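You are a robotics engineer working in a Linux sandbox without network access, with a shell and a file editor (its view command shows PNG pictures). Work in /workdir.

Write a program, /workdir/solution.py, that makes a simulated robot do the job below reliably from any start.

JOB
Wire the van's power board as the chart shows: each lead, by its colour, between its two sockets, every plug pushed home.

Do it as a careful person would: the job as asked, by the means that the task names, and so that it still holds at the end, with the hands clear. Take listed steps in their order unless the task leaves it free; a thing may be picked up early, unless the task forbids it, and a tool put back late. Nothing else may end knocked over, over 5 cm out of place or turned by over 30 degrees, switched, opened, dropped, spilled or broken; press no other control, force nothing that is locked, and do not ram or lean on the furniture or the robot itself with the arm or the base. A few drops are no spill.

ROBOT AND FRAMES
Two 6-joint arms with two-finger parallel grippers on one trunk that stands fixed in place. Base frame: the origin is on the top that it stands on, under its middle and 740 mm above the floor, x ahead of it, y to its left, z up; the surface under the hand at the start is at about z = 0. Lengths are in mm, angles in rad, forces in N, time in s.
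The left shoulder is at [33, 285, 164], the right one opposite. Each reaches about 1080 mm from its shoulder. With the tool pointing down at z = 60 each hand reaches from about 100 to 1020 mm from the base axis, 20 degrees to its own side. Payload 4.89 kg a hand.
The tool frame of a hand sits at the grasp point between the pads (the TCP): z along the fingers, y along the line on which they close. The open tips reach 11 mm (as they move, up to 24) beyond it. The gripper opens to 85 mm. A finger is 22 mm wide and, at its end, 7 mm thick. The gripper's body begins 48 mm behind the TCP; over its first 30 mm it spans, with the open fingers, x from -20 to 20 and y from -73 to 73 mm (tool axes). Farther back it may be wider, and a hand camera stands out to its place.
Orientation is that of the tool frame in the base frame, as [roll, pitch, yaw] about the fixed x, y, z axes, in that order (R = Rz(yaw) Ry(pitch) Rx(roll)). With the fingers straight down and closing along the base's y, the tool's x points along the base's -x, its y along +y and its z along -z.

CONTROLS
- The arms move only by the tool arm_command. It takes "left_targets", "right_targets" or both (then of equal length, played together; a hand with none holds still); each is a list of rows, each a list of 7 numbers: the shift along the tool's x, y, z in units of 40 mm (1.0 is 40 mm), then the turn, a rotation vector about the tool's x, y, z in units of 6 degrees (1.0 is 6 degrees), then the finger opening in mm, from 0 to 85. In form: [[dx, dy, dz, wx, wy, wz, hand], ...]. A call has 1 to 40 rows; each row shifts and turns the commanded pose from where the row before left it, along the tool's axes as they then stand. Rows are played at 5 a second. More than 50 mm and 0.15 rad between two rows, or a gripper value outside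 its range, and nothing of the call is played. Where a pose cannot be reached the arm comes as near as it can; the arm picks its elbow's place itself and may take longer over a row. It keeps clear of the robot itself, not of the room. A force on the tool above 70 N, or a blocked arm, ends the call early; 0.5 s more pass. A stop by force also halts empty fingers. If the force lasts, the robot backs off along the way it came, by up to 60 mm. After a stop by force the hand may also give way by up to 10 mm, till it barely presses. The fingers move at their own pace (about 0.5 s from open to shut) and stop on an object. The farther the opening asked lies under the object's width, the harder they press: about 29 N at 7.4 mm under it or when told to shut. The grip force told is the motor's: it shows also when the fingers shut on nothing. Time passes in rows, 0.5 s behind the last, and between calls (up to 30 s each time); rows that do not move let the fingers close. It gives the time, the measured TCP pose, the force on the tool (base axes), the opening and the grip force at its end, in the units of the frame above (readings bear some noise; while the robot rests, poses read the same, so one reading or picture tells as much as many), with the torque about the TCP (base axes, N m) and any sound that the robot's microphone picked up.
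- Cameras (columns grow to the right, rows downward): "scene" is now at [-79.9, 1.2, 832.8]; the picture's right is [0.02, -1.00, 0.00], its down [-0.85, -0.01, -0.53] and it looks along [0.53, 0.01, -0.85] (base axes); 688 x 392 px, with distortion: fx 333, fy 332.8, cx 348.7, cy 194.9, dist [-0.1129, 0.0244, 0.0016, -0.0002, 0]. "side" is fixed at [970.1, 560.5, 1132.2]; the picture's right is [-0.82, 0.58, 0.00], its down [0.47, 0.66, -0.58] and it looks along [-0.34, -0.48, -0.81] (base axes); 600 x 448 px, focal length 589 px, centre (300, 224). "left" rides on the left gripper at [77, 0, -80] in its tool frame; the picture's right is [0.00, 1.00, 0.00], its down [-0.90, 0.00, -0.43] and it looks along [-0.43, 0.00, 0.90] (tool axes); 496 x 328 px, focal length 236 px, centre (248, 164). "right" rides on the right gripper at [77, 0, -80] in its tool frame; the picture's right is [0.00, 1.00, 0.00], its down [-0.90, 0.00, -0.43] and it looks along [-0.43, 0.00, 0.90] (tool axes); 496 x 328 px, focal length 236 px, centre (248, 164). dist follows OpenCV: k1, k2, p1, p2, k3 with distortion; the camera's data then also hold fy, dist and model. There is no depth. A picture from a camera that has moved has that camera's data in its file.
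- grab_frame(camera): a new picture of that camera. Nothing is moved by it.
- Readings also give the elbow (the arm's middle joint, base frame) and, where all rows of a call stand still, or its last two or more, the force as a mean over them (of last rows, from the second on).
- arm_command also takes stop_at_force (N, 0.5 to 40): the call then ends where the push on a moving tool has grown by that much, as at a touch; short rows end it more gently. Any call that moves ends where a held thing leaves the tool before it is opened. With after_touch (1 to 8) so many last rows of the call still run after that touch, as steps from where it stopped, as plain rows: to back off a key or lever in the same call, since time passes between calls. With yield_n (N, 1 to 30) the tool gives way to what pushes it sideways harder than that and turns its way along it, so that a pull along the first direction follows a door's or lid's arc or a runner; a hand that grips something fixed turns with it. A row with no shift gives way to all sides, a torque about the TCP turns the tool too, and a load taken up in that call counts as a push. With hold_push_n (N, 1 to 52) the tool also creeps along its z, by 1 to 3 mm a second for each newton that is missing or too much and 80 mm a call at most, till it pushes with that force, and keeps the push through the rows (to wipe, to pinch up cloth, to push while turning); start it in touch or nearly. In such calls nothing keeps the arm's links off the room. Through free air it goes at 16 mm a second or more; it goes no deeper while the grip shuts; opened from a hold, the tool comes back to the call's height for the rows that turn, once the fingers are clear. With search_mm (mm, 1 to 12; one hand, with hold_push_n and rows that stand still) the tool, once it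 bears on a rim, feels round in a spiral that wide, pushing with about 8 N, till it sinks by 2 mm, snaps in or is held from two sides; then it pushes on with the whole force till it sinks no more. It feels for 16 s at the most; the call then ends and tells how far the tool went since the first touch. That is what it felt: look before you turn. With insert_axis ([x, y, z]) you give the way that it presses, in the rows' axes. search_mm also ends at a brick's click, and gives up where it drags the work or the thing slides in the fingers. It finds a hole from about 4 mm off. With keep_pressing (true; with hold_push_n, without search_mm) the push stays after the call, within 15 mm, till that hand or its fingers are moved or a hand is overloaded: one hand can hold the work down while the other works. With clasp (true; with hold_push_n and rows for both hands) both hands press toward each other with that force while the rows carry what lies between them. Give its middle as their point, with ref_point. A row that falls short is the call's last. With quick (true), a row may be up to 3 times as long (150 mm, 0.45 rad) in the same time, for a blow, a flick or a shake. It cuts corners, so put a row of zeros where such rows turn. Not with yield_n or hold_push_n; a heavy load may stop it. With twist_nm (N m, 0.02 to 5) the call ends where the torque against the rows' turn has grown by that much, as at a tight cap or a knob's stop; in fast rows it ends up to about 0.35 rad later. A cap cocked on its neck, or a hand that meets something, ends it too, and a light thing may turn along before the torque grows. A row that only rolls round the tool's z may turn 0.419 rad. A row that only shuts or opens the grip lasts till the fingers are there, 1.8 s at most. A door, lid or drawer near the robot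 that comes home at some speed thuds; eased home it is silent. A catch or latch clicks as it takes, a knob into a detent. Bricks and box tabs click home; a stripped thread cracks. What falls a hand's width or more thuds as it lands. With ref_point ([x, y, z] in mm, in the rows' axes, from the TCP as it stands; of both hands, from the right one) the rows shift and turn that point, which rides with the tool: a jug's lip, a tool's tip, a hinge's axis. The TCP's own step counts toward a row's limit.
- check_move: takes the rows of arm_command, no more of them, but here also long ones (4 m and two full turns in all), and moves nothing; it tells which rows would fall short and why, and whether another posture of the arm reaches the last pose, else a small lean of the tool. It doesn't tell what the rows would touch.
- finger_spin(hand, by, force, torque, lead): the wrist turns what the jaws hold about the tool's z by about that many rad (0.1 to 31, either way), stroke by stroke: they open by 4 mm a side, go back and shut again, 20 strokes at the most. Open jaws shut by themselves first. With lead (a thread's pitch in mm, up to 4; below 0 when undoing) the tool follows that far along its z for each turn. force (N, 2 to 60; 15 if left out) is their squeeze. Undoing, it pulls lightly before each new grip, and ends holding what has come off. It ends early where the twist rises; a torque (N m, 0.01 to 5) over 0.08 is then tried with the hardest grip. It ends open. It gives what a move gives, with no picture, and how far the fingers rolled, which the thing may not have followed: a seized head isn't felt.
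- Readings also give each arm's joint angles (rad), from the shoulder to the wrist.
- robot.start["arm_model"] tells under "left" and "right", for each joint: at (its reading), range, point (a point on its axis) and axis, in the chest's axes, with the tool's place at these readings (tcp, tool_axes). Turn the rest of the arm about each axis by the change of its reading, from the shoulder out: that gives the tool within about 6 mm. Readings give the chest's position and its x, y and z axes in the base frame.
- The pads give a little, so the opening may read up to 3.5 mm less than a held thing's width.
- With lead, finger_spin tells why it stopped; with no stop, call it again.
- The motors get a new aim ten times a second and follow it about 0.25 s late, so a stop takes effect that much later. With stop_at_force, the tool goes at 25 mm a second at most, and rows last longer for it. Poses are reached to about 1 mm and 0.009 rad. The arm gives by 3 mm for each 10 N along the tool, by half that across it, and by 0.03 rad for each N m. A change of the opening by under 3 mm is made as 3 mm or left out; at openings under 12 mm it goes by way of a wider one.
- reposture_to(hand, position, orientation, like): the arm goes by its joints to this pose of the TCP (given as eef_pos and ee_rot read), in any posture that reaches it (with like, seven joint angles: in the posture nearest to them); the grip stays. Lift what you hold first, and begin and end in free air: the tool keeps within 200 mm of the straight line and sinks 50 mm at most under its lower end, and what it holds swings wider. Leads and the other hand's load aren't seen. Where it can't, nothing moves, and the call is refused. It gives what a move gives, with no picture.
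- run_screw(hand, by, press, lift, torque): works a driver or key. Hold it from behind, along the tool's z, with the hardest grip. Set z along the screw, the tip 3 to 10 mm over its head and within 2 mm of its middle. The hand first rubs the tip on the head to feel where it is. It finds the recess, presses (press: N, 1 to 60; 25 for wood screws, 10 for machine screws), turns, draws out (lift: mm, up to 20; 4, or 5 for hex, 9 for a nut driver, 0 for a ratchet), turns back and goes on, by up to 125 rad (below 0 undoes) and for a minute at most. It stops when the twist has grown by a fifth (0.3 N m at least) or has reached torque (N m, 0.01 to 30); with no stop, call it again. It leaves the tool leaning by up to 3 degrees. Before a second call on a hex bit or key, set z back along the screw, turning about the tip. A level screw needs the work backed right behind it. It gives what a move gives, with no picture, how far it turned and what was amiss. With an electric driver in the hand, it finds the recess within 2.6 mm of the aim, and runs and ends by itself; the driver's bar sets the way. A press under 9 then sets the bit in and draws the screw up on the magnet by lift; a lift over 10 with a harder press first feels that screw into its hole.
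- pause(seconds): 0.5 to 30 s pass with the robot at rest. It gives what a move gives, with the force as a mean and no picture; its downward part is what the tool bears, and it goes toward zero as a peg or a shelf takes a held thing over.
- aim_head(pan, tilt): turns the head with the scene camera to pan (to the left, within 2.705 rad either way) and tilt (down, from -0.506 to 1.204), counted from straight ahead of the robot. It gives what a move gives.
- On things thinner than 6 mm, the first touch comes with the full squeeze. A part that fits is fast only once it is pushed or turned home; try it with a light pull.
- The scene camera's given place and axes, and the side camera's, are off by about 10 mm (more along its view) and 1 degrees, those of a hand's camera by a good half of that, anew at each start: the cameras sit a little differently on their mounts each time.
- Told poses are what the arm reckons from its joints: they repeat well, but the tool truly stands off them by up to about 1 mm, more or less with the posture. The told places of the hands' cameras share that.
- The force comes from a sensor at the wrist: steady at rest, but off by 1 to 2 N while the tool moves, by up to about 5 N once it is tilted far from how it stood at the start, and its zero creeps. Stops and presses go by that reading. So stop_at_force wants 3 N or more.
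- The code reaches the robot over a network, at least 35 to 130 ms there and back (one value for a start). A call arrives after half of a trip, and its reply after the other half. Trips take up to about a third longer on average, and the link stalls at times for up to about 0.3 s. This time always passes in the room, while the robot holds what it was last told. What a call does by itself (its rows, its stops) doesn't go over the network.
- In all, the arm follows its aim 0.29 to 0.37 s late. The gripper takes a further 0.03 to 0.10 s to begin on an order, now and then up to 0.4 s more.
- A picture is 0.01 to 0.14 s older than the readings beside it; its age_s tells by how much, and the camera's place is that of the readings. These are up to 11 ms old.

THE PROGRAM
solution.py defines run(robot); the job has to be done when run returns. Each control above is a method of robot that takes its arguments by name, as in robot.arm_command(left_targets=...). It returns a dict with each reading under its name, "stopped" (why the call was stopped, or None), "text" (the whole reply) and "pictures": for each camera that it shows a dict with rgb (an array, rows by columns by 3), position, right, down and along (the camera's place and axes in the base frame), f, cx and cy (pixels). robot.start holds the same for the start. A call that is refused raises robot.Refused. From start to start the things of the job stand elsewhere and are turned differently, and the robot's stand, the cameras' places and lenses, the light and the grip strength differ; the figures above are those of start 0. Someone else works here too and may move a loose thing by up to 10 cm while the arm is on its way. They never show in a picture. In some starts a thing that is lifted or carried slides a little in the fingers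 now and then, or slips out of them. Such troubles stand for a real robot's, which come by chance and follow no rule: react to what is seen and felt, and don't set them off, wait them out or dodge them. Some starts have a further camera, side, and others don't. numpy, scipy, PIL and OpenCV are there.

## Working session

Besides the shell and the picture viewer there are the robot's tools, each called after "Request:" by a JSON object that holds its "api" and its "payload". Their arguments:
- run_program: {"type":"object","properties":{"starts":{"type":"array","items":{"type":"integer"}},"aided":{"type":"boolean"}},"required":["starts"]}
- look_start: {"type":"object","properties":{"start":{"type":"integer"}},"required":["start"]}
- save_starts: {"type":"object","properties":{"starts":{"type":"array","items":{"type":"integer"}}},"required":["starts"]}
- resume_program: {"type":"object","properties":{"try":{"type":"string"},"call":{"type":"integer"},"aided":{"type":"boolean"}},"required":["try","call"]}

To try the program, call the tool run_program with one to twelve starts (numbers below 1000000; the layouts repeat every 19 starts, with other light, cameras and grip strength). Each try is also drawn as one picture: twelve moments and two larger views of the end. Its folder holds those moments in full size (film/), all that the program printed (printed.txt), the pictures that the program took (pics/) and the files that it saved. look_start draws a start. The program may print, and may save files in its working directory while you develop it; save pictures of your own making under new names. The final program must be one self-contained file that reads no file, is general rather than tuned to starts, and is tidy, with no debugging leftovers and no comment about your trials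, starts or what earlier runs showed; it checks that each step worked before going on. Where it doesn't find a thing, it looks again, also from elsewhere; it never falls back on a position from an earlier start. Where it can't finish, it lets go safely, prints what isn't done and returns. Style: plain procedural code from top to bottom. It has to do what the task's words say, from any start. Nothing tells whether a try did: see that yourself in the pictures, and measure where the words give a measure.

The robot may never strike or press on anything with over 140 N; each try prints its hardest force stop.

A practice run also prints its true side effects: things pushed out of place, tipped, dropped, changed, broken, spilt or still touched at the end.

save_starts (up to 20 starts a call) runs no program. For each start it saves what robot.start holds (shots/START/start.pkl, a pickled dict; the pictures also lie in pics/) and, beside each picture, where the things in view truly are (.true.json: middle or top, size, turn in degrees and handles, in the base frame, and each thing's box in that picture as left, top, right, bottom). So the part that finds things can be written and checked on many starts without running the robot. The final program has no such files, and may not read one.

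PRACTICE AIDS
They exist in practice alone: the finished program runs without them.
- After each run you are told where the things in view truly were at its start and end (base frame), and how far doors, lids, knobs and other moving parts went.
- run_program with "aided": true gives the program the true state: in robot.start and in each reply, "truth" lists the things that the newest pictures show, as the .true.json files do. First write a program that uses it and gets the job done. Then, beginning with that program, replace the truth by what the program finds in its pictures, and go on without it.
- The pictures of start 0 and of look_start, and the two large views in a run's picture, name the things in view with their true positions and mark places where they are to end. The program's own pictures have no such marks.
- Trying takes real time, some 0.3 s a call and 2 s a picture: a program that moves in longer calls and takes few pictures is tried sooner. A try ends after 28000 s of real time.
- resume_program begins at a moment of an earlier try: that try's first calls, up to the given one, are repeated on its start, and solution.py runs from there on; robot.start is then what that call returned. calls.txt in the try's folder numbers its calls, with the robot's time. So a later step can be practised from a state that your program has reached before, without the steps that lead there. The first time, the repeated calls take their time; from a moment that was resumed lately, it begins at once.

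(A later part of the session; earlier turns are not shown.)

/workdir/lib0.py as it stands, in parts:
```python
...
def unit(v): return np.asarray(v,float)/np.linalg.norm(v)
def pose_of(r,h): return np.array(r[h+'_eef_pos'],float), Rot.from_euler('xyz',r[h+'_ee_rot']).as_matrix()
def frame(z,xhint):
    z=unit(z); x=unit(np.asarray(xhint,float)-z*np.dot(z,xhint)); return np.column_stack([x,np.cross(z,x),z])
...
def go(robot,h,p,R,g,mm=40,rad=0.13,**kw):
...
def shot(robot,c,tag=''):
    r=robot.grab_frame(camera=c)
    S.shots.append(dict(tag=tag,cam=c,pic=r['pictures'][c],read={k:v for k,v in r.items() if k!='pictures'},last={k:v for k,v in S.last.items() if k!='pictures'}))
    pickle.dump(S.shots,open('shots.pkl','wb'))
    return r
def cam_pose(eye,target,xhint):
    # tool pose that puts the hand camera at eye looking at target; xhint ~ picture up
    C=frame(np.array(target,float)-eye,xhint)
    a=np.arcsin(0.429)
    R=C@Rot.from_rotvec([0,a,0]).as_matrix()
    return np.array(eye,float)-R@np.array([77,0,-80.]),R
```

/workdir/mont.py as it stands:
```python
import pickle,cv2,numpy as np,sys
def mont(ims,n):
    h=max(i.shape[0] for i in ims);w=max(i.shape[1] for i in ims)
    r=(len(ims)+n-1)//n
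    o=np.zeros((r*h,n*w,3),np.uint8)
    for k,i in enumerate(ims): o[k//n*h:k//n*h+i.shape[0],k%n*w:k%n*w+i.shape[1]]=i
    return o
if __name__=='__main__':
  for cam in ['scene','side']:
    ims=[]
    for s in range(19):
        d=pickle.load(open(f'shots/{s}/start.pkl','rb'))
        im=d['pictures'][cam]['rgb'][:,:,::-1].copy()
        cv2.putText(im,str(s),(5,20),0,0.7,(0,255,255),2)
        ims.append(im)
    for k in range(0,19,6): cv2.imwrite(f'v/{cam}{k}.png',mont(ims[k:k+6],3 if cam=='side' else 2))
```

Request:
{"api": "run_program", "payload": {"starts": [0], "aided": true}}

```text
start 0: the program ran to its end; ended at 44 s after 35 calls; force stops 0; side effects: none; picture: runs/003_start0/film.png
truly, at the start (base frame, mm): red lead middle [526.0, 311.0, 3.0]; red plug middle [566.0, 210.0, 7.0], turned 9.0 degrees; red plug middle [522.0, 202.0, 7.0], turned -169.0 degrees; yellow lead middle [375.0, 296.0, 3.0]; yellow plug middle [393.0, 188.0, 7.0], turned 178.0 degrees; yellow plug middle [349.0, 190.0, 7.0], turned -3.0 degrees; orange lead middle [605.0, -420.0, 3.0]; orange plug middle [609.0, -311.0, 7.0], turned -170.0 degrees; orange plug middle [566.0, -319.0, 7.0], turned 9.0 degrees; white lead middle [637.0, 325.0, 3.0]; white plug middle [663.0, 219.0, 7.0], turned 1.0 degrees; white plug middle [619.0, 218.0, 7.0], turned -176.0 degrees; green lead middle [355.0, -380.0, 3.0]; green plug middle [342.0, -272.0, 7.0], turned 18.0 degrees; green plug middle [300.0, -286.0, 7.0], turned -160.0 degrees; blue lead middle [454.0, -422.0, 3.0]
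truly, at the end (base frame, mm): red lead middle [526.0, 311.0, 3.0]; red plug middle [566.0, 210.0, 7.0], turned 9.0 degrees; red plug middle [522.0, 202.0, 7.0], turned -169.0 degrees; yellow lead middle [375.0, 296.0, 3.0]; yellow plug middle [393.0, 188.0, 7.0], turned 178.0 degrees; yellow plug middle [349.0, 190.0, 7.0], turned -3.0 degrees; orange lead middle [605.0, -420.0, 3.0]; orange plug middle [609.0, -311.0, 7.0], turned -170.0 degrees; orange plug middle [566.0, -319.0, 7.0], turned 9.0 degrees; white lead middle [637.0, 325.0, 3.0]; white plug middle [663.0, 219.0, 7.0], turned 1.0 degrees; white plug middle [619.0, 218.0, 7.0], turned -176.0 degrees; green lead middle [355.0, -380.0, 3.0]; green plug middle [342.0, -272.0, 7.0], turned 18.0 degrees; green plug middle [300.0, -286.0, 7.0], turned -160.0 degrees; blue lead middle [454.0, -422.0, 3.0]
ed one t 6.9 real 1.3 []
left to [605.2   0.   94.7] err [ 0.1  0.2 -0.4] 0.29 F [-0.3, -1.0, 0.2] w 85.0 0.1 q [0.4, 0.766, 0.0, 1.108, 1.466, 1.401, 0.365] None t 8.3 real 1.1 []
left to [485.2   0.   94.7] err [-0.7 -0.   0.3] 0.22 F [-0.3, -0.8, 0.7] w 85.0 0.1 q [0.471, 0.545, 0.0, 1.491, 1.63, 1.374, 0.429] None t 9.9 real 1.0 []
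left to [545.2  65.1 177.1] err [0.6 0.3 0.4] 0.3 F [0.0, -2.2, -0.4] w 85.0 0.1 q [0.143, 0.403, 0.0, 1.592, 1.548, 0.913, -0.169] None t 11.9 real 1.2 []
left to [510.   76.  171.6] err [-0.1  0.1  1. ] 0.44 F [2.0, -1.8, -0.1] w 85.0 0.0 q [0.019, 0.18, 0.0, 2.178, 2.386, 0.59, 1.611] None t 15.2 real 2.1 []
left to [510.  -78.2 195.3] err [-0.7 -0.5  0.2] 0.27 F [0.3, 0.1, -0.8] w 85.0 0.0 q [0.618, 0.419, 0.0, 1.461, 1.916, 1.518, 2.185] None t 17.6 real 1.5 []
left to [622.7 -50.  170.3] err [-33.9  -8.   13. ] 29.27 F [-0.7, -1.9, -0.2] w 85.0 0.1 q [0.403, 0.848, 0.0, 0.777, 1.052, 1.154, 0.777] stopped in row 12 (left hand): the arm was blocked (upper arm on something outside); the commanded pose is now the measured one t 20.7 real 2.1 []
left to [438.3 -30.  184.8] err [130.1 -24.4   1.6] 49.03 F [1.7, -1.3, -2.9] w 85.0 0.1 q [0.398, 0.874, 0.0, 0.749, 0.916, 1.117, 0.67] stopped in row 3 (left hand): the arm was blocked (upper arm on something outside); the commanded pose is now the measured one t 21.9 real 1.0 []
taken
left to [545.  245.2  29.7] err [0.6 1.  0.6] 0.34 F [1.1, -1.2, -0.1] w 85.0 0.1 q [-0.136, 0.323, 0.0, 2.173, 2.435, 1.127, 1.424] None t 24.7 real 1.8 []
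right to [ 560. -150.  200.] err [ 0.  -0.7  0. ] 0.17 F [-0.9, 1.2, 0.8] w 14.0 0.1 q [0.255, 0.201, 0.0, 1.731, 1.932, 1.569, 0.253] None t 27.9 real 1.9 []
left to [560.  -22.3 238.3] err [ -2.8  44.6 -35.1] 12.65 F [2.1, -1.2, 0.5] w 85.0 0.1 q [0.044, 0.672, 0.0, 2.025, 3.492, 0.063, 2.363] None t 30.9 real 1.9 []
right to [ 560. -150.  200.] err [-0.3  0.7  0. ] 0.24 F [-0.2, -0.3, 0.3] w 14.0 0.0 q [0.26, 0.202, 0.0, 1.731, 1.936, 1.574, -1.311] None t 35.4 real 2.7 []
right to [ 560. -150.  200.] err [-0.2  0.7  0. ] 0.29 F [-0.5, -0.1, -0.1] w 30.0 0.0 q [0.258, 0.206, 0.0, 1.724, 1.925, 1.573, -1.312] None t 37.0 real 0.9 []
right to [ 560. -150.  200.] err [ 1.  -0.8  0.1] 0.38 F [-0.5, 0.0, 0.4] w 30.0 0.1 q [0.253, 0.202, 0.0, 1.73, 1.934, 1.569, 0.25] None t 40.4 real 2.1 []
right to [ 560. -150.  200.] err [-0.4 -0.1 -0.2] 0.41 F [0.2, 0.5, 0.6] w 30.0 0.1 q [0.26, 0.204, 0.0, 1.728, 1.929, 1.576, 1.836] None t 43.6 real 2.1 []
```

```bash
cd /workdir; ls runs/003_start0 runs/003_start0/*/; head -40 runs/003_start0/printed.txt | cut -c1-400; python3 -c "
import pickle,cv2
from mont import mont
S=pickle.load(open('runs/003_start0/shots.pkl','rb'))
ims=[s['pic']['rgb'][:,:,::-1] for s in S]
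cv2.imwrite('v/a.png',mont(ims[:8]+ims[10:],4))
"
```

```text
runs/003_start0:
calls.txt
film
film.png
pics
printed.txt
shots.pkl
solution.py

runs/003_start0/film/:
00_0s.png
01_5s.png
02_5s.png
03_12s.png
04_18s.png
05_25s.png
06_25s.png
07_31s.png
08_37s.png
09_44s.png
10_44s.png
11_44s.png

runs/003_start0/pics/:
000_left.json
000_left.png
000_right.json
000_right.png
000_scene.json
000_scene.png
000_side.json
000_side.png
003_left.json
003_left.png
006_left.json
006_left.png
008_left.json
008_left.png
010_left.json
010_left.png
012_left.json
012_left.png
015_left.json
015_left.png
017_left.json
017_left.png
020_left.json
020_left.png
022_left.json
022_left.png
024_left.json
024_left.png
027_left.json
027_left.png
031_left.json
031_left.png
032_side.json
032_side.png
033_right.json
033_right.png
035_left.json
035_left.png
038_left.json
038_left.png
042_left.json
042_left.png
[{'name': 'red lead', 'centre': [526.0, 311.0, 3.0], 'corners': [[499.0, 380.0, 2.0], [519.0, 224.0, 7.0], [562.0, 232.0, 7.0], [528.0, 384.0, 2.0]], 'top_z': 7.0}, {'name': 'red plug', 'centre': [566.0, 210.0, 7.0], 'size': [14.0, 14.0, 48.0], 'yaw': 9.0, 'tilt': 90, 'foot_top_z': [0.0, 14.0]}, {'name': 'red plug', 'centre': [522.0, 202.0, 7.0], 'size': [14.0, 14.0, 48.0], 'yaw': -169.0, 'tilt': 
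right to [ 560. -420.  300.] err [ 0.2 -0.6  0.3] 0.25 F [0.4, 1.0, 0.1] w 85.0 0.0 q [-0.274, -0.019, 0.0, 1.709, 1.691, 1.567, -0.276] None t 1.6 real 1.0 []
time: 1.6
left_eef_pos: [528.2, 188.5, 345.2]
left_ee_rot: [3.141, 0.0, -3.141]
left_ft_force: [-0.1, 0.0, 0.1]
left_wrist_torque: [0.01, -0.01, -0.01]
left_gripper_width: 85.0
left_gripper_force: 0.2
left_joint angles: [0.199, 0.031, 0.0, 1.545, 1.574, 1.571, 0.201]
left_elbow: [71.2, 411.0, 589.0]
right_eef_pos: [560.2, -420.6, 300.3]
right_ee_rot: [3.138, 0.002, -3.14]
right_ft_force: [0.4, 1.0, 0.1]
right_wrist_torque: [-0.14, 0.06, 0.0]
right_gripper_width: 85.0
right_gripper_force: 0.0
right_joint angles: [-0.274, -0.019, 0.0, 1.709, 1.691, 1.567, -0.276]
right_elbow: [54.0, -411.0, 588.9]
right joints allow a turn about the tool's z of: [3.316, -2.793]
chest position: [-0.1, -0.2, 164.0]
chest axes: [[1.0, -0.0001, 0.0], [0.0001, 1.0, 0.0], [0.0, 0.0, 1.0]]
head pan, tilt: [0.016, 1.009]
left to [545.2 -50.  224.7] err [ 0.2 -1.1 -0. ] 0.24 F [-0.6, -0.8, -0.2] w 85.0 0.1 q [0.496, 0.656, 0.0, 0.963, 1.222, 1.367, 0.45] None t 3.6 real 1.3 []
left to [ 485.2 -100.    94.7] err [-0.2  0.6 -0.3] 0.27 F [-0.5, -0.9, 0.2] w 85.0 0.0 q [0.595, 0.689, 0.0, 1.253, 1.571, 1.33, 0.553] None t 5.2 real 1.0 []
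left to [ 605.2 -100.    94.7] err [-22.2  -1.4   6.4] 0.45 F [-0.4, -1.0, -0.4] w 85.0 0.0 q [0.527, 0.873, 0.0, 0.902, 1.395, 1.349, 0.487] stopped in row 4 (left hand): the arm was blocked (upper arm on something outside); the commanded pose is now the measured one t 6.9 real 1.3 []
left to [605.2   0.   94.7] err [ 0.1  0.2 -0.4] 0.29 F [-0.3, -1.0, 0.2] w 85.0 0.1 q [0.4, 0.766, 0.0, 1.108, 1.466, 1.401, 0.365] None t 8.3 real 1.1 []
left to [485.2   0.   94.7] err [-0.7 -0.   0.3] 0.22 F [-0.3, -0.8, 0.7] w 85.0 0.1 q [0.471, 0.545, 0.0, 1.491, 1.63, 1.374, 0.429] None t 9.9 real 1.0 []
left to [545.2  65.1 177.1] err [0.6 0.3 0.4] 0.3 F [0.0, -2.2, -0.4] w 85.0 0.1 q [0.143, 0.403, 0.0, 1.592, 1.548, 0.913, -0.169] None t 11.9 real 1.2 []
left to [510.   76.  171.6] err [-0.1  0.1  1. ] 0.44 F [2.0, -1.8, -0.1] w 85.0 0.0 q [0.019, 0.18, 0.0, 2.178, 2.386, 0.59, 1.611] None t 15.2 real 2.1 []
left to [510.  -78.2 195.3] err [-0.7 -0.5  0.2] 0.27 F [0.3, 0.1, -0.8] w 85.0 0.0 q [0.618, 0.419, 0.0, 1.461, 1.916, 1.518, 2.185] None t 17.6 real 1.5 []
left to [622.7 -50.  170.3] err [-33.9  -8.   13. ] 29.27 F [-0.7, -1.9, -0.2] w 85.0 0.1 q [0.403, 0.848, 0.0, 0.777, 1.052, 1.154, 0.777] stopped in row 12 (left hand): the arm was blocked (upper arm on something outside); the commanded pose is now the measured one t 20.7 real 2.1 []
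left to [438.3 -30.  184.8] err [130.1 -24.4   1.6] 49.03 F [1.7, -1.3, -2.9] w 85.0 0.1 q [0.398, 0.874, 0.0, 0.749, 0.916, 1.117, 0.67] stopped in row 3 (left hand): the arm was blocked (upper arm on something outside); the commanded pose is now the measured one t 21.9 real 1.0 []
taken
left to [545.  245.2  29.7] err [0.6 1.  0.6] 0.34 F [1.1, -1.2, -0.1] w 85.0 0.1 q [-0.136, 0.323, 0.0, 2.173, 2.435, 1.127, 1.424] None t 24.7 real 1.8 []
right to [ 560. -150.  200.] err [ 0.  -0.7  0. ] 0.17 F [-0.9, 1.2, 0.8] w 14.0 0.1 q [0.255, 0.201, 0.0, 1.731, 1.932, 1.569, 0.253] None t 27.9 real 1.9 []
left to [560.  -22.3 238.3] err [ -2.8  44.6 -35.1] 12.65 F [2.1, -1.2, 0.5] w 85.0 0.1 q [0.044, 0.672, 0.0, 2.025, 3.492, 0.063, 2.363] None t 30.9 real 1.9 []
right to [ 560. -150.  200.] err [-0.3  0.7  0. ] 0.24 F [-0.2, -0.3, 0.3] w 14.0 0.0 q [0.26, 0.202, 0.0, 1.731, 1.936, 1.574, -1.311] None t 35.4 real 2.7 []
right to [ 560. -150.  200.] err [-0.2  0.7  0. ] 0.29 F [-0.5, -0.1, -0.1] w 30.0 0.0 q [0.258, 0.206, 0.0, 1.724, 1.925, 1.573, -1.312] None t 37.0 real 0.9 []
right to [ 560. -150.  200.] err [ 1.  -0.8  0.1] 0.38 F [-0.5, 0.0, 0.4] w 30.0 0.1 q [0.253, 0.202, 0.0, 1.73, 1.934, 1.569, 0.25] None t 40.4 real 2.1 []
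```

View /workdir/v/a.png

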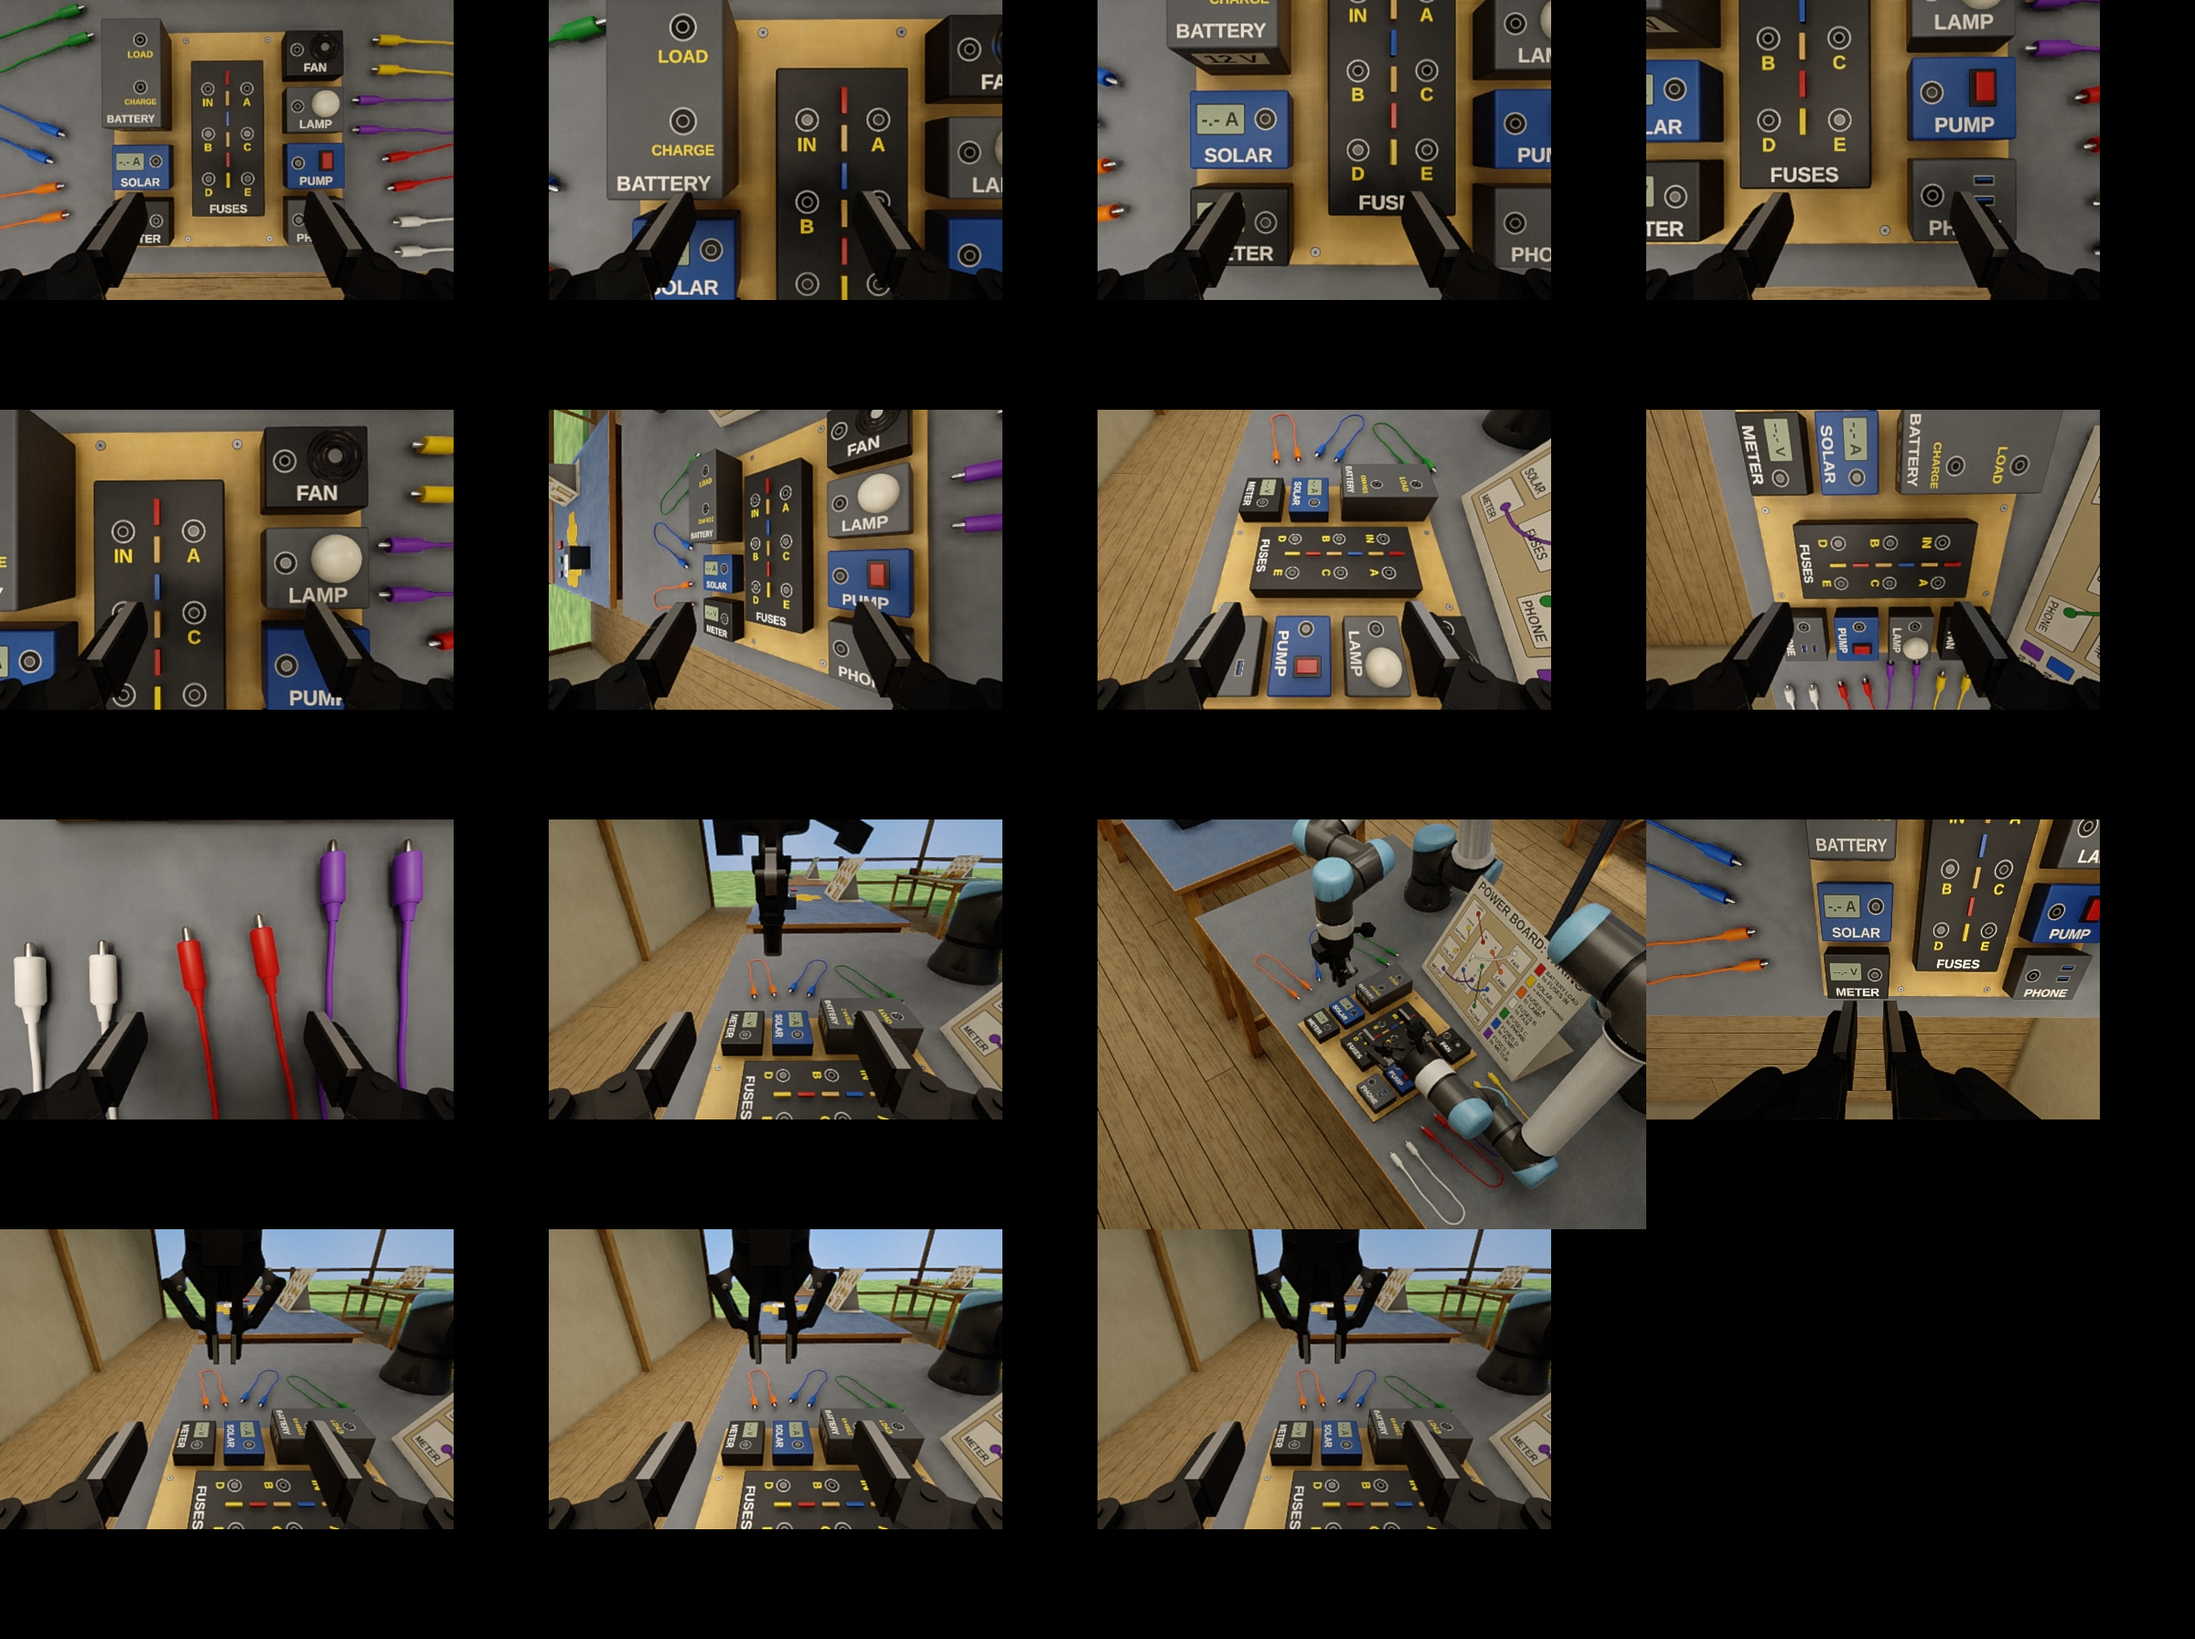

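View /workdir/runs/003_start0/film.png

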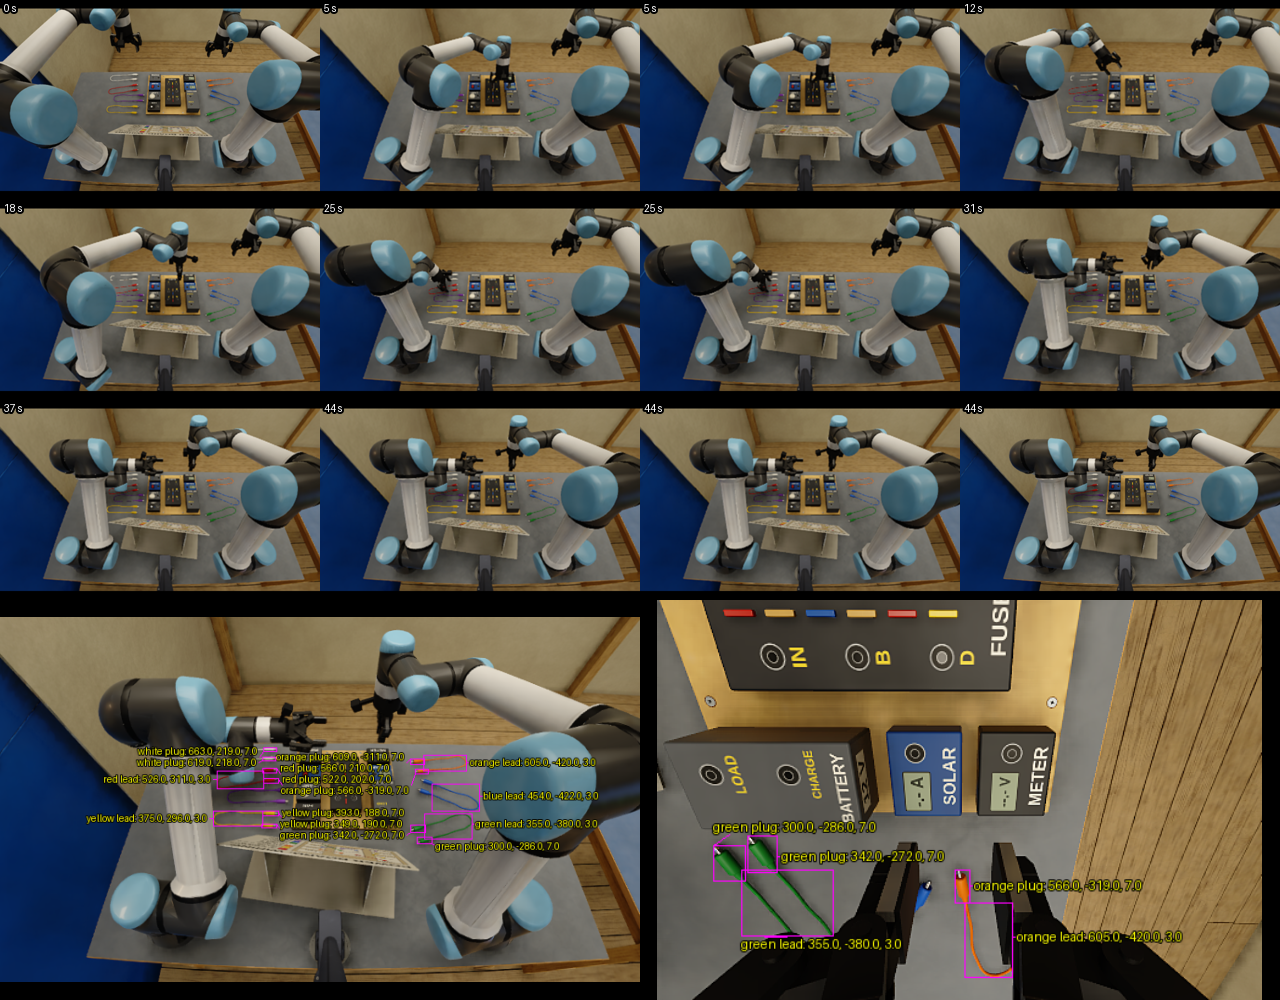

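```bash
cd /workdir; cat > ba.py <<'E'
import pickle,cv2,numpy as np
from lib0 import *
from scipy.optimize import least_squares
S_=pickle.load(open('runs/003_start0/shots.pkl','rb'))[:10]
def camof(s,d=np.zeros(6)):
    p=s['pic'];C=np.column_stack([p['right'],p['down'],p['along']])
    return p['position']+C@d[:3],C@Rot.from_rotvec(d[3:]).as_matrix(),p['f'],np.array([p['cx']-.5,p['cy']-.5])
def proj(c,X):
    q=(X-c[0])@c[1]; return q[...,:2]/q[...,2:]*c[2]+c[3]
def back(c,uv,z):
    r=c[1]@np.r_[(np.array(uv)-c[3])/c[2],1]; return c[0]+r*(z-c[0][2])/r[2]
k=2400/2213
px=dict(LOAD=(141,40,62),CHARGE=(141,88,62),SOLAR=(157,162,36),METER=(157,222,36),IN=(209,89,36),A=(249,89,36),B=(210,134,36),C=(249,134,36),D=(210,180,36),E=(249,180,36),FAN=(299,49,36),LAMP=(300,107,36),PUMP=(301,164,36),PHONE=(302,221,36))
names=list(px);X=np.array([back(camof(S_[0]),(u*k,v*k),z) for u,v,z in px.values()])
def patch(s,c,P,h,st=0.25):
    g=np.arange(-h,h+1e-6,st);G=np.stack([*np.meshgrid(g,g,indexing='ij'),np.zeros((len(g),len(g)))],-1)+P
    uv=proj(c,G).astype(np.float32)
    return cv2.remap(s['pic']['rgb'],uv[...,0],uv[...,1],cv2.INTER_CUBIC)
g=np.arange(-9,9.01,.25);rr=np.hypot(*np.meshgrid(g,g))
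T=(np.exp(-((rr-7.4)/.7)**2)+np.exp(-((rr-3.6)/.7)**2)).astype(np.float32)
d=np.zeros(6)
for it,h in enumerate([16,14,12,11]):
    obs=[]
    for i,s in enumerate(S_):
        c=camof(s,d)
        for j,P in enumerate(X):
            uv=proj(c,P)
            if not(10<uv[0]<486 and 10<uv[1]<318): continue
            m=cv2.matchTemplate(patch(s,c,P,h).min(2).astype(np.float32),T,cv2.TM_CCOEFF_NORMED)
            a,b=np.unravel_index(m.argmax(),m.shape)
            if m.max()>.55: obs.append((i,j,proj(c,P+np.array([a*.25-(h-9),b*.25-(h-9),0])),m.max()))
    def res(v):
        cs=[camof(s,v[:6]) for s in S_];Y=v[6:].reshape(-1,3)
        return np.r_[np.concatenate([proj(cs[i],Y[j])-uv for i,j,uv,_ in obs]),v[:3]/20,v[3:6]/.04]
    o=least_squares(res,np.r_[d,X.ravel()],loss='soft_l1',f_scale=.5,x_scale='jac');d=o.x[:6];X=o.x[6:].reshape(-1,3)
    print(len(obs),np.sqrt(np.mean(o.fun**2)),d[:3].round(2),np.degrees(d[3:]).round(2))
for i in range(10):
    r=np.array([o.fun[2*n:2*n+2] for n,ob in enumerate(obs) if ob[0]==i]); print(i,len(r),r.mean(0).round(2),r.std(0).round(2))
ax=unit((X[8]+X[9]-X[4]-X[5])*[1,1,0]);Rb=frame([0,0,1],ax);O=(X[6]+X[7])/2*[1,1,0];print(O,ax)
for n,P in zip(names,X): print(n,P.round(1),((P-O)@Rb).round(1))
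pickle.dump((d,X,O,Rb),open('ba0.pkl','wb'))
from mont import mont
A=pickle.load(open('runs/003_start0/shots.pkl','rb'))
def grid(im,h,st,step=10):
    im=im[:,:,::-1].copy()
    for t in np.arange(-(h//step)*step,h+1,step):
        q=int(round((t+h)/st))
        for t2 in np.arange(-(h//step)*step,h+1,step): cv2.circle(im,(q,int(round((t2+h)/st))),1 if (t%50 or t2%50) else 3,(0,255,0),-1)
    return im
a=grid(patch(A[10],camof(A[10],d),np.array([544,206,7.]),45,.125),45,.125)
b=grid(patch(A[4],camof(A[4],d),X[5],15,1/24),15,1/24,5)
s=A[11];c=camof(s,d);p,R=pose_of(s['last'],'right');g=np.arange(-120,120,1/3)
zz,xx=np.meshgrid(g-50,g,indexing='ij');uv=proj(c,p+xx[...,None]*R[:,0]+zz[...,None]*R[:,2]).astype(np.float32)
e=cv2.remap(s['pic']['rgb'],uv[...,0],uv[...,1],cv2.INTER_CUBIC);e=grid((255*(e/255)**.5).astype(np.uint8),120,1/3)
cv2.imwrite('v/a.png',mont([a,b,e],3))
E
python3 ba.py
```

```text
1 6.99000821482926e-08 [ 0. -0.  0.] [0. 0. 0.]
1 1.364293803911542e-08 [-0.  0. -0.] [-0. -0. -0.]
1 1.3637810753002781e-08 [-0.  0. -0.] [-0. -0. -0.]
1 1.3637810753002781e-08 [-0.  0. -0.] [-0. -0. -0.]
0 0 nan nan
1 0 nan nan
2 0 nan nan
3 0 nan nan
4 0 nan nan
5 0 nan nan
6 0 nan nan
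7 0 nan nan
8 1 [0. 0.] [0. 0.]
9 0 nan nan
[487.15440188 -48.56210181   0.        ] [0.99999917 0.00128894 0.        ]
LOAD [ 373.1 -157.1   62. ] [-114.2 -108.4   62. ]
CHARGE [ 432.2 -157.3   62. ] [ -55.1 -108.7   62. ]
SOLAR [ 524.5 -146.5   36. ] [ 37.2 -98.   36. ]
METER [ 604.5 -147.4   37.3] [117.2 -99.   37.3]
IN [426.3 -76.   36. ] [-60.9 -27.3  36. ]
A [426.6 -22.   36. ] [-60.6  26.6  36. ]
B [487.  -74.9  36. ] [ -0.1 -26.3  36. ]
C [487.3 -22.3  36. ] [ 0.1 26.3 36. ]
D [549.1 -75.1  36. ] [ 61.9 -26.6  36. ]
E [549.3 -22.5  36. ] [62.2 25.9 36. ]
FAN [372.9  45.7  36. ] [-114.2   94.4   36. ]
LAMP [451.1  46.7  36. ] [-35.9  95.3  36. ]
PUMP [528.   47.7  36. ] [41.  96.2 36. ]
PHONE [604.8  48.6  36. ] [117.8  97.1  36. ]/workdir/ba.py:38: RuntimeWarning: Mean of empty slice.
  r=np.array([o.fun[2*n:2*n+2] for n,ob in enumerate(obs) if ob[0]==i]); print(i,len(r),r.mean(0).round(2),r.std(0).round(2))
numpy/_core/_methods.py:144: RuntimeWarning: invalid value encountered in scalar divide
  ret = ret.dtype.type(ret / rcount)
numpy/_core/_methods.py:222: RuntimeWarning: Degrees of freedom <= 0 for slice
  ret = _var(a, axis=axis, dtype=dtype, out=out, ddof=ddof,
numpy/_core/_methods.py:180: RuntimeWarning: invalid value encountered in divide
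  arrmean = um.true_divide(arrmean, div, out=arrmean,
numpy/_core/_methods.py:214: RuntimeWarning: invalid value encountered in scalar divide
  ret = ret.dtype.type(ret / rcount)
```

View /workdir/v/a.png

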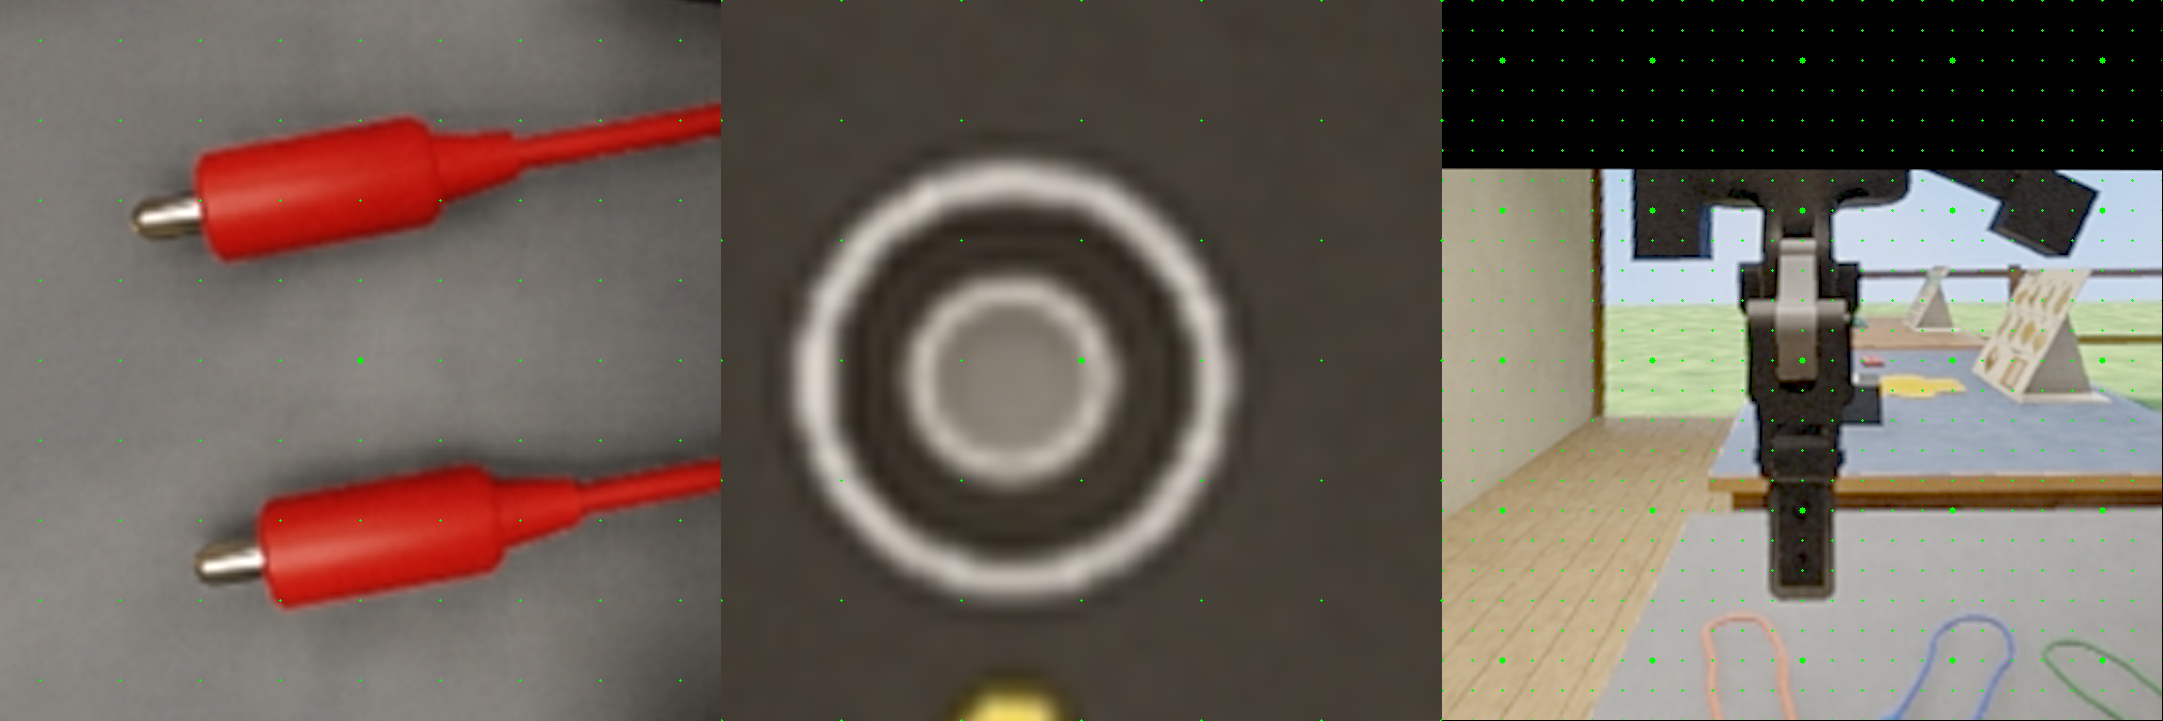

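```bash
cd /workdir; sed -i 's/rr-7.4/rr-8.25/; s/rr-3.6/rr-3.75/; s/m.max()>.55/m.max()>(.4 if it<2 else .6)/' ba.py; python3 ba.py
```

```text
115 0.48280726927168205 [0.83 0.96 0.17] [ 0.15 -0.22  0.1 ]
115 0.48913185975136514 [0.81 1.01 0.28] [ 0.16 -0.22  0.08]
107 0.4773287210046564 [0.74 0.94 0.2 ] [ 0.15 -0.19  0.06]
106 0.4344498401162107 [0.78 0.96 0.21] [ 0.15 -0.21  0.08]
0 13 [-0.32  0.17] [0.08 0.08]
1 10 [-0.02 -0.04] [0.06 0.08]
2 9 [0.18 0.17] [0.12 0.16]
3 8 [-0.23 -0.04] [0.13 0.12]
4 9 [-0.04 -0.12] [0.09 0.13]
5 10 [0.13 0.22] [0.06 0.06]
6 10 [-0.15  0.19] [0.06 0.06]
7 13 [-0.06 -0.09] [0.09 0.12]
8 13 [0.13 0.09] [0.08 0.11]
9 11 [ 0.75 -1.44] [0.52 0.49]
[488.61703845 -49.61245018   0.        ] [ 0.99999581  0.00289462 -0.        ]
LOAD [ 375.  -155.9   66.7] [-113.9 -105.9   66.7]
CHARGE [ 433.  -155.9   66.3] [ -55.9 -106.1   66.3]
SOLAR [ 525.  -146.5   39.5] [ 36.1 -97.   39.5]
METER [ 604.8 -146.3   39.2] [115.9 -97.   39.2]
IN [428.8 -75.8  41.9] [-59.9 -26.   41.9]
A [428.7 -23.8  42.1] [-59.9  26.   42.1]
B [488.6 -75.6  41.6] [ -0.1 -26.   41.6]
C [488.6 -23.6  41.9] [ 0.1 26.  41.9]
D [548.8 -75.4  41.6] [ 60.1 -26.   41.6]
E [548.6 -23.4  41.8] [60.  26.  41.8]
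FAN [376.6  43.9  40.3] [-111.8   93.8   40.3]
LAMP [452.5  44.1  40.3] [-35.9  93.8  40.3]
PUMP [528.3  44.4  40.1] [40.  93.9 40.1]
PHONE [604.3  44.7  40. ] [116.   93.9  40. ]
```

```bash
cd /workdir
cat > easel.py <<'E'
import pickle,cv2,numpy as np
def ray(p,uv):
    K=np.array([[p['f'],0,p['cx']],[0,p.get('fy',p['f']),p['cy']],[0,0,1]])
    n=cv2.undistortPoints(np.array([[uv]],float),K,np.array(p.get('dist',np.zeros(5))))[0,0]
    r=p['right']*n[0]+p['down']*n[1]+p['along'];return p['position'],r/np.linalg.norm(r)
def tri(rs):
    A=sum(np.eye(3)-np.outer(r,r) for o,r in rs);b=sum((np.eye(3)-np.outer(r,r))@o for o,r in rs);return np.linalg.solve(A,b)
def atz(o,r,z): return o+r*(z-o[2])/r[2]
P=pickle.load(open('shots/1/start.pkl','rb'))['pictures']
a=tri([ray(P['scene'],(901-688,302)),ray(P['side'],(590,73))]);print('topL',a)
print('topR',atz(*ray(P['scene'],(1152-688,257)),a[2]))
print('botL',atz(*ray(P['side'],(496,232)),0),'backL',atz(*ray(P['side'],(552,190)),0),atz(*ray(P['scene'],(940-688,355)),0),'backR',atz(*ray(P['scene'],(1125-688,321)),0))
for s,l,r in [(0,(233,267),(456,276)),(2,(188,698-392),(432,638-392)),(3,(943-688,661-392),(1170-688,643-392)),(4,(277,1036-784),(467,1037-784)),(5,(999-688,1055-784),(1223-688,1090-784))]:
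    P=pickle.load(open(f'shots/{s}/start.pkl','rb'))['pictures']
    print(s,atz(*ray(P['scene'],l),a[2]).round(),atz(*ray(P['scene'],r),a[2]).round())
P=pickle.load(open(f'shots/0/start.pkl','rb'))['pictures']
print('table',[atz(*ray(P['scene'],u),0).round() for u in [(174,138),(540,137),(94,366),(654,368)]])
print('bot',atz(*ray(P['side'],(476,277)),0),atz(*ray(P['side'],(358,160)),0))
E
python3 easel.py
cat lib0.py > solution.py; cat >> solution.py <<'E'
SOCK=dict(LOAD=(-114,-106,66),CHARGE=(-56,-106,66),SOLAR=(36,-97,40),METER=(116,-97,40),IN=(-60,-26,42),A=(-60,26,42),B=(0,-26,42),C=(0,26,42),D=(60,-26,42),E=(60,26,42),FAN=(-112,94,40),LAMP=(-36,94,40),PUMP=(40,94,40),PHONE=(116,94,40))
def sock(n): return np.array([488.6,-49.6,0])+Rot.from_rotvec([0,0,.003]).apply(SOCK[n])
Z=np.array([0,0,1.])
A=np.radians(60)
def pick(robot,h,c,yaw):
    d=np.array([np.cos(yaw),np.sin(yaw),0]);c=np.array(c,float)
    R=frame(d*np.sin(A)-Z*np.cos(A),Z)
    corner=c-2*d; corner[2]=0.5
    p=corner-R@np.array([-11,0,24.])
    go(robot,h,p+Z*60,R,32); shot(robot,h,'pre')
    go(robot,h,p+Z*8,R,32)
    go(robot,h,p,R,32,stop_at_force=5); shot(robot,h,'at')
    go(robot,h,p,R,0); shot(robot,h,'shut'); print(S.last['text'])
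    p,R=pose_of(S.last,h)
    tip=R.T@(c+24*d-p); ax=R.T@d
    go(robot,h,p+Z*100,R,0,mm=20); shot(robot,h,'lift'); shot(robot,'side')
    return tip,ax
def insert(robot,h,tip,ax,n,lean):
    R=frame(-Z,lean)@frame(ax,[1,0,0]).T
    p=sock(n)-R@tip
    go(robot,h,p+Z*60,R,0,mm=20,rad=.1); shot(robot,h,'over'); shot(robot,'side')
    go(robot,h,p+Z*4,R,0,mm=20); shot(robot,h,'near'); shot(robot,'right')
    go(robot,h,p-Z*10,R,0,stop_at_force=4); 
    t=time.time()
    S.last=robot.arm_command(**{h+'_targets':[[0]*7]*5},hold_push_n=30,search_mm=4,insert_axis=[float(x) for x in ax]); print(S.last['text'],time.time()-t)
    p1,R1=pose_of(S.last,h); print('sunk',p1-p)
    shot(robot,h,'in'); shot(robot,'right')
    go(robot,h,p1,R1,28)
    go(robot,h,p1-R1[:,2]*120,R1,28,mm=20); shot(robot,'right'); shot(robot,'side')
def run(robot):
    S.last=robot.start
    go(robot,'right',*cam_pose(np.array([660,-220,230.]),[480,-40,60],[0,0,1]),85)
    tip,ax=pick(robot,'left',[619,218,7],np.radians(4-90))
    insert(robot,'left',tip,ax,'FAN',[0,-1,0])
    r=shot(robot,'scene'); print([t for t in r['truth'] if 'white' in t['name']])
    tip,ax=pick(robot,'left',[522,202,7],np.radians(11-90))
    insert(robot,'left',tip,ax,'IN',[1,-1,0])
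    r=shot(robot,'scene'); print([t for t in r['truth'] if 'red' in t['name']])
E
```

```text
topL [119.948183   183.58245375 258.19563623]
topR [ 147.0309737  -237.93608154  258.19563623]
botL [270.58993001 190.60241231   0.        ] backL [ 88.10297637 179.0871419    0.        ] [ 77.33059881 184.18768478   0.        ] backR [ 102.69844551 -233.67804666    0.        ]
0 [124. 215. 258.] [ 113. -189.  258.]
2 [114. 221. 258.] [ 147. -208.  258.]
3 [122. 174. 258.] [ 164. -243.  258.]
4 [150. 160. 258.] [ 148. -264.  258.]
5 [119. 131. 258.] [ 131. -299.  258.]
table [array([669., 615.,   0.]), array([ 695., -653.,    0.]), array([-47., 611.,  -0.]), array([ -38., -740.,   -0.])]
bot [263.55647256 239.08567466   0.        ] [ 260.73812578 -185.01516201    0.        ]
```

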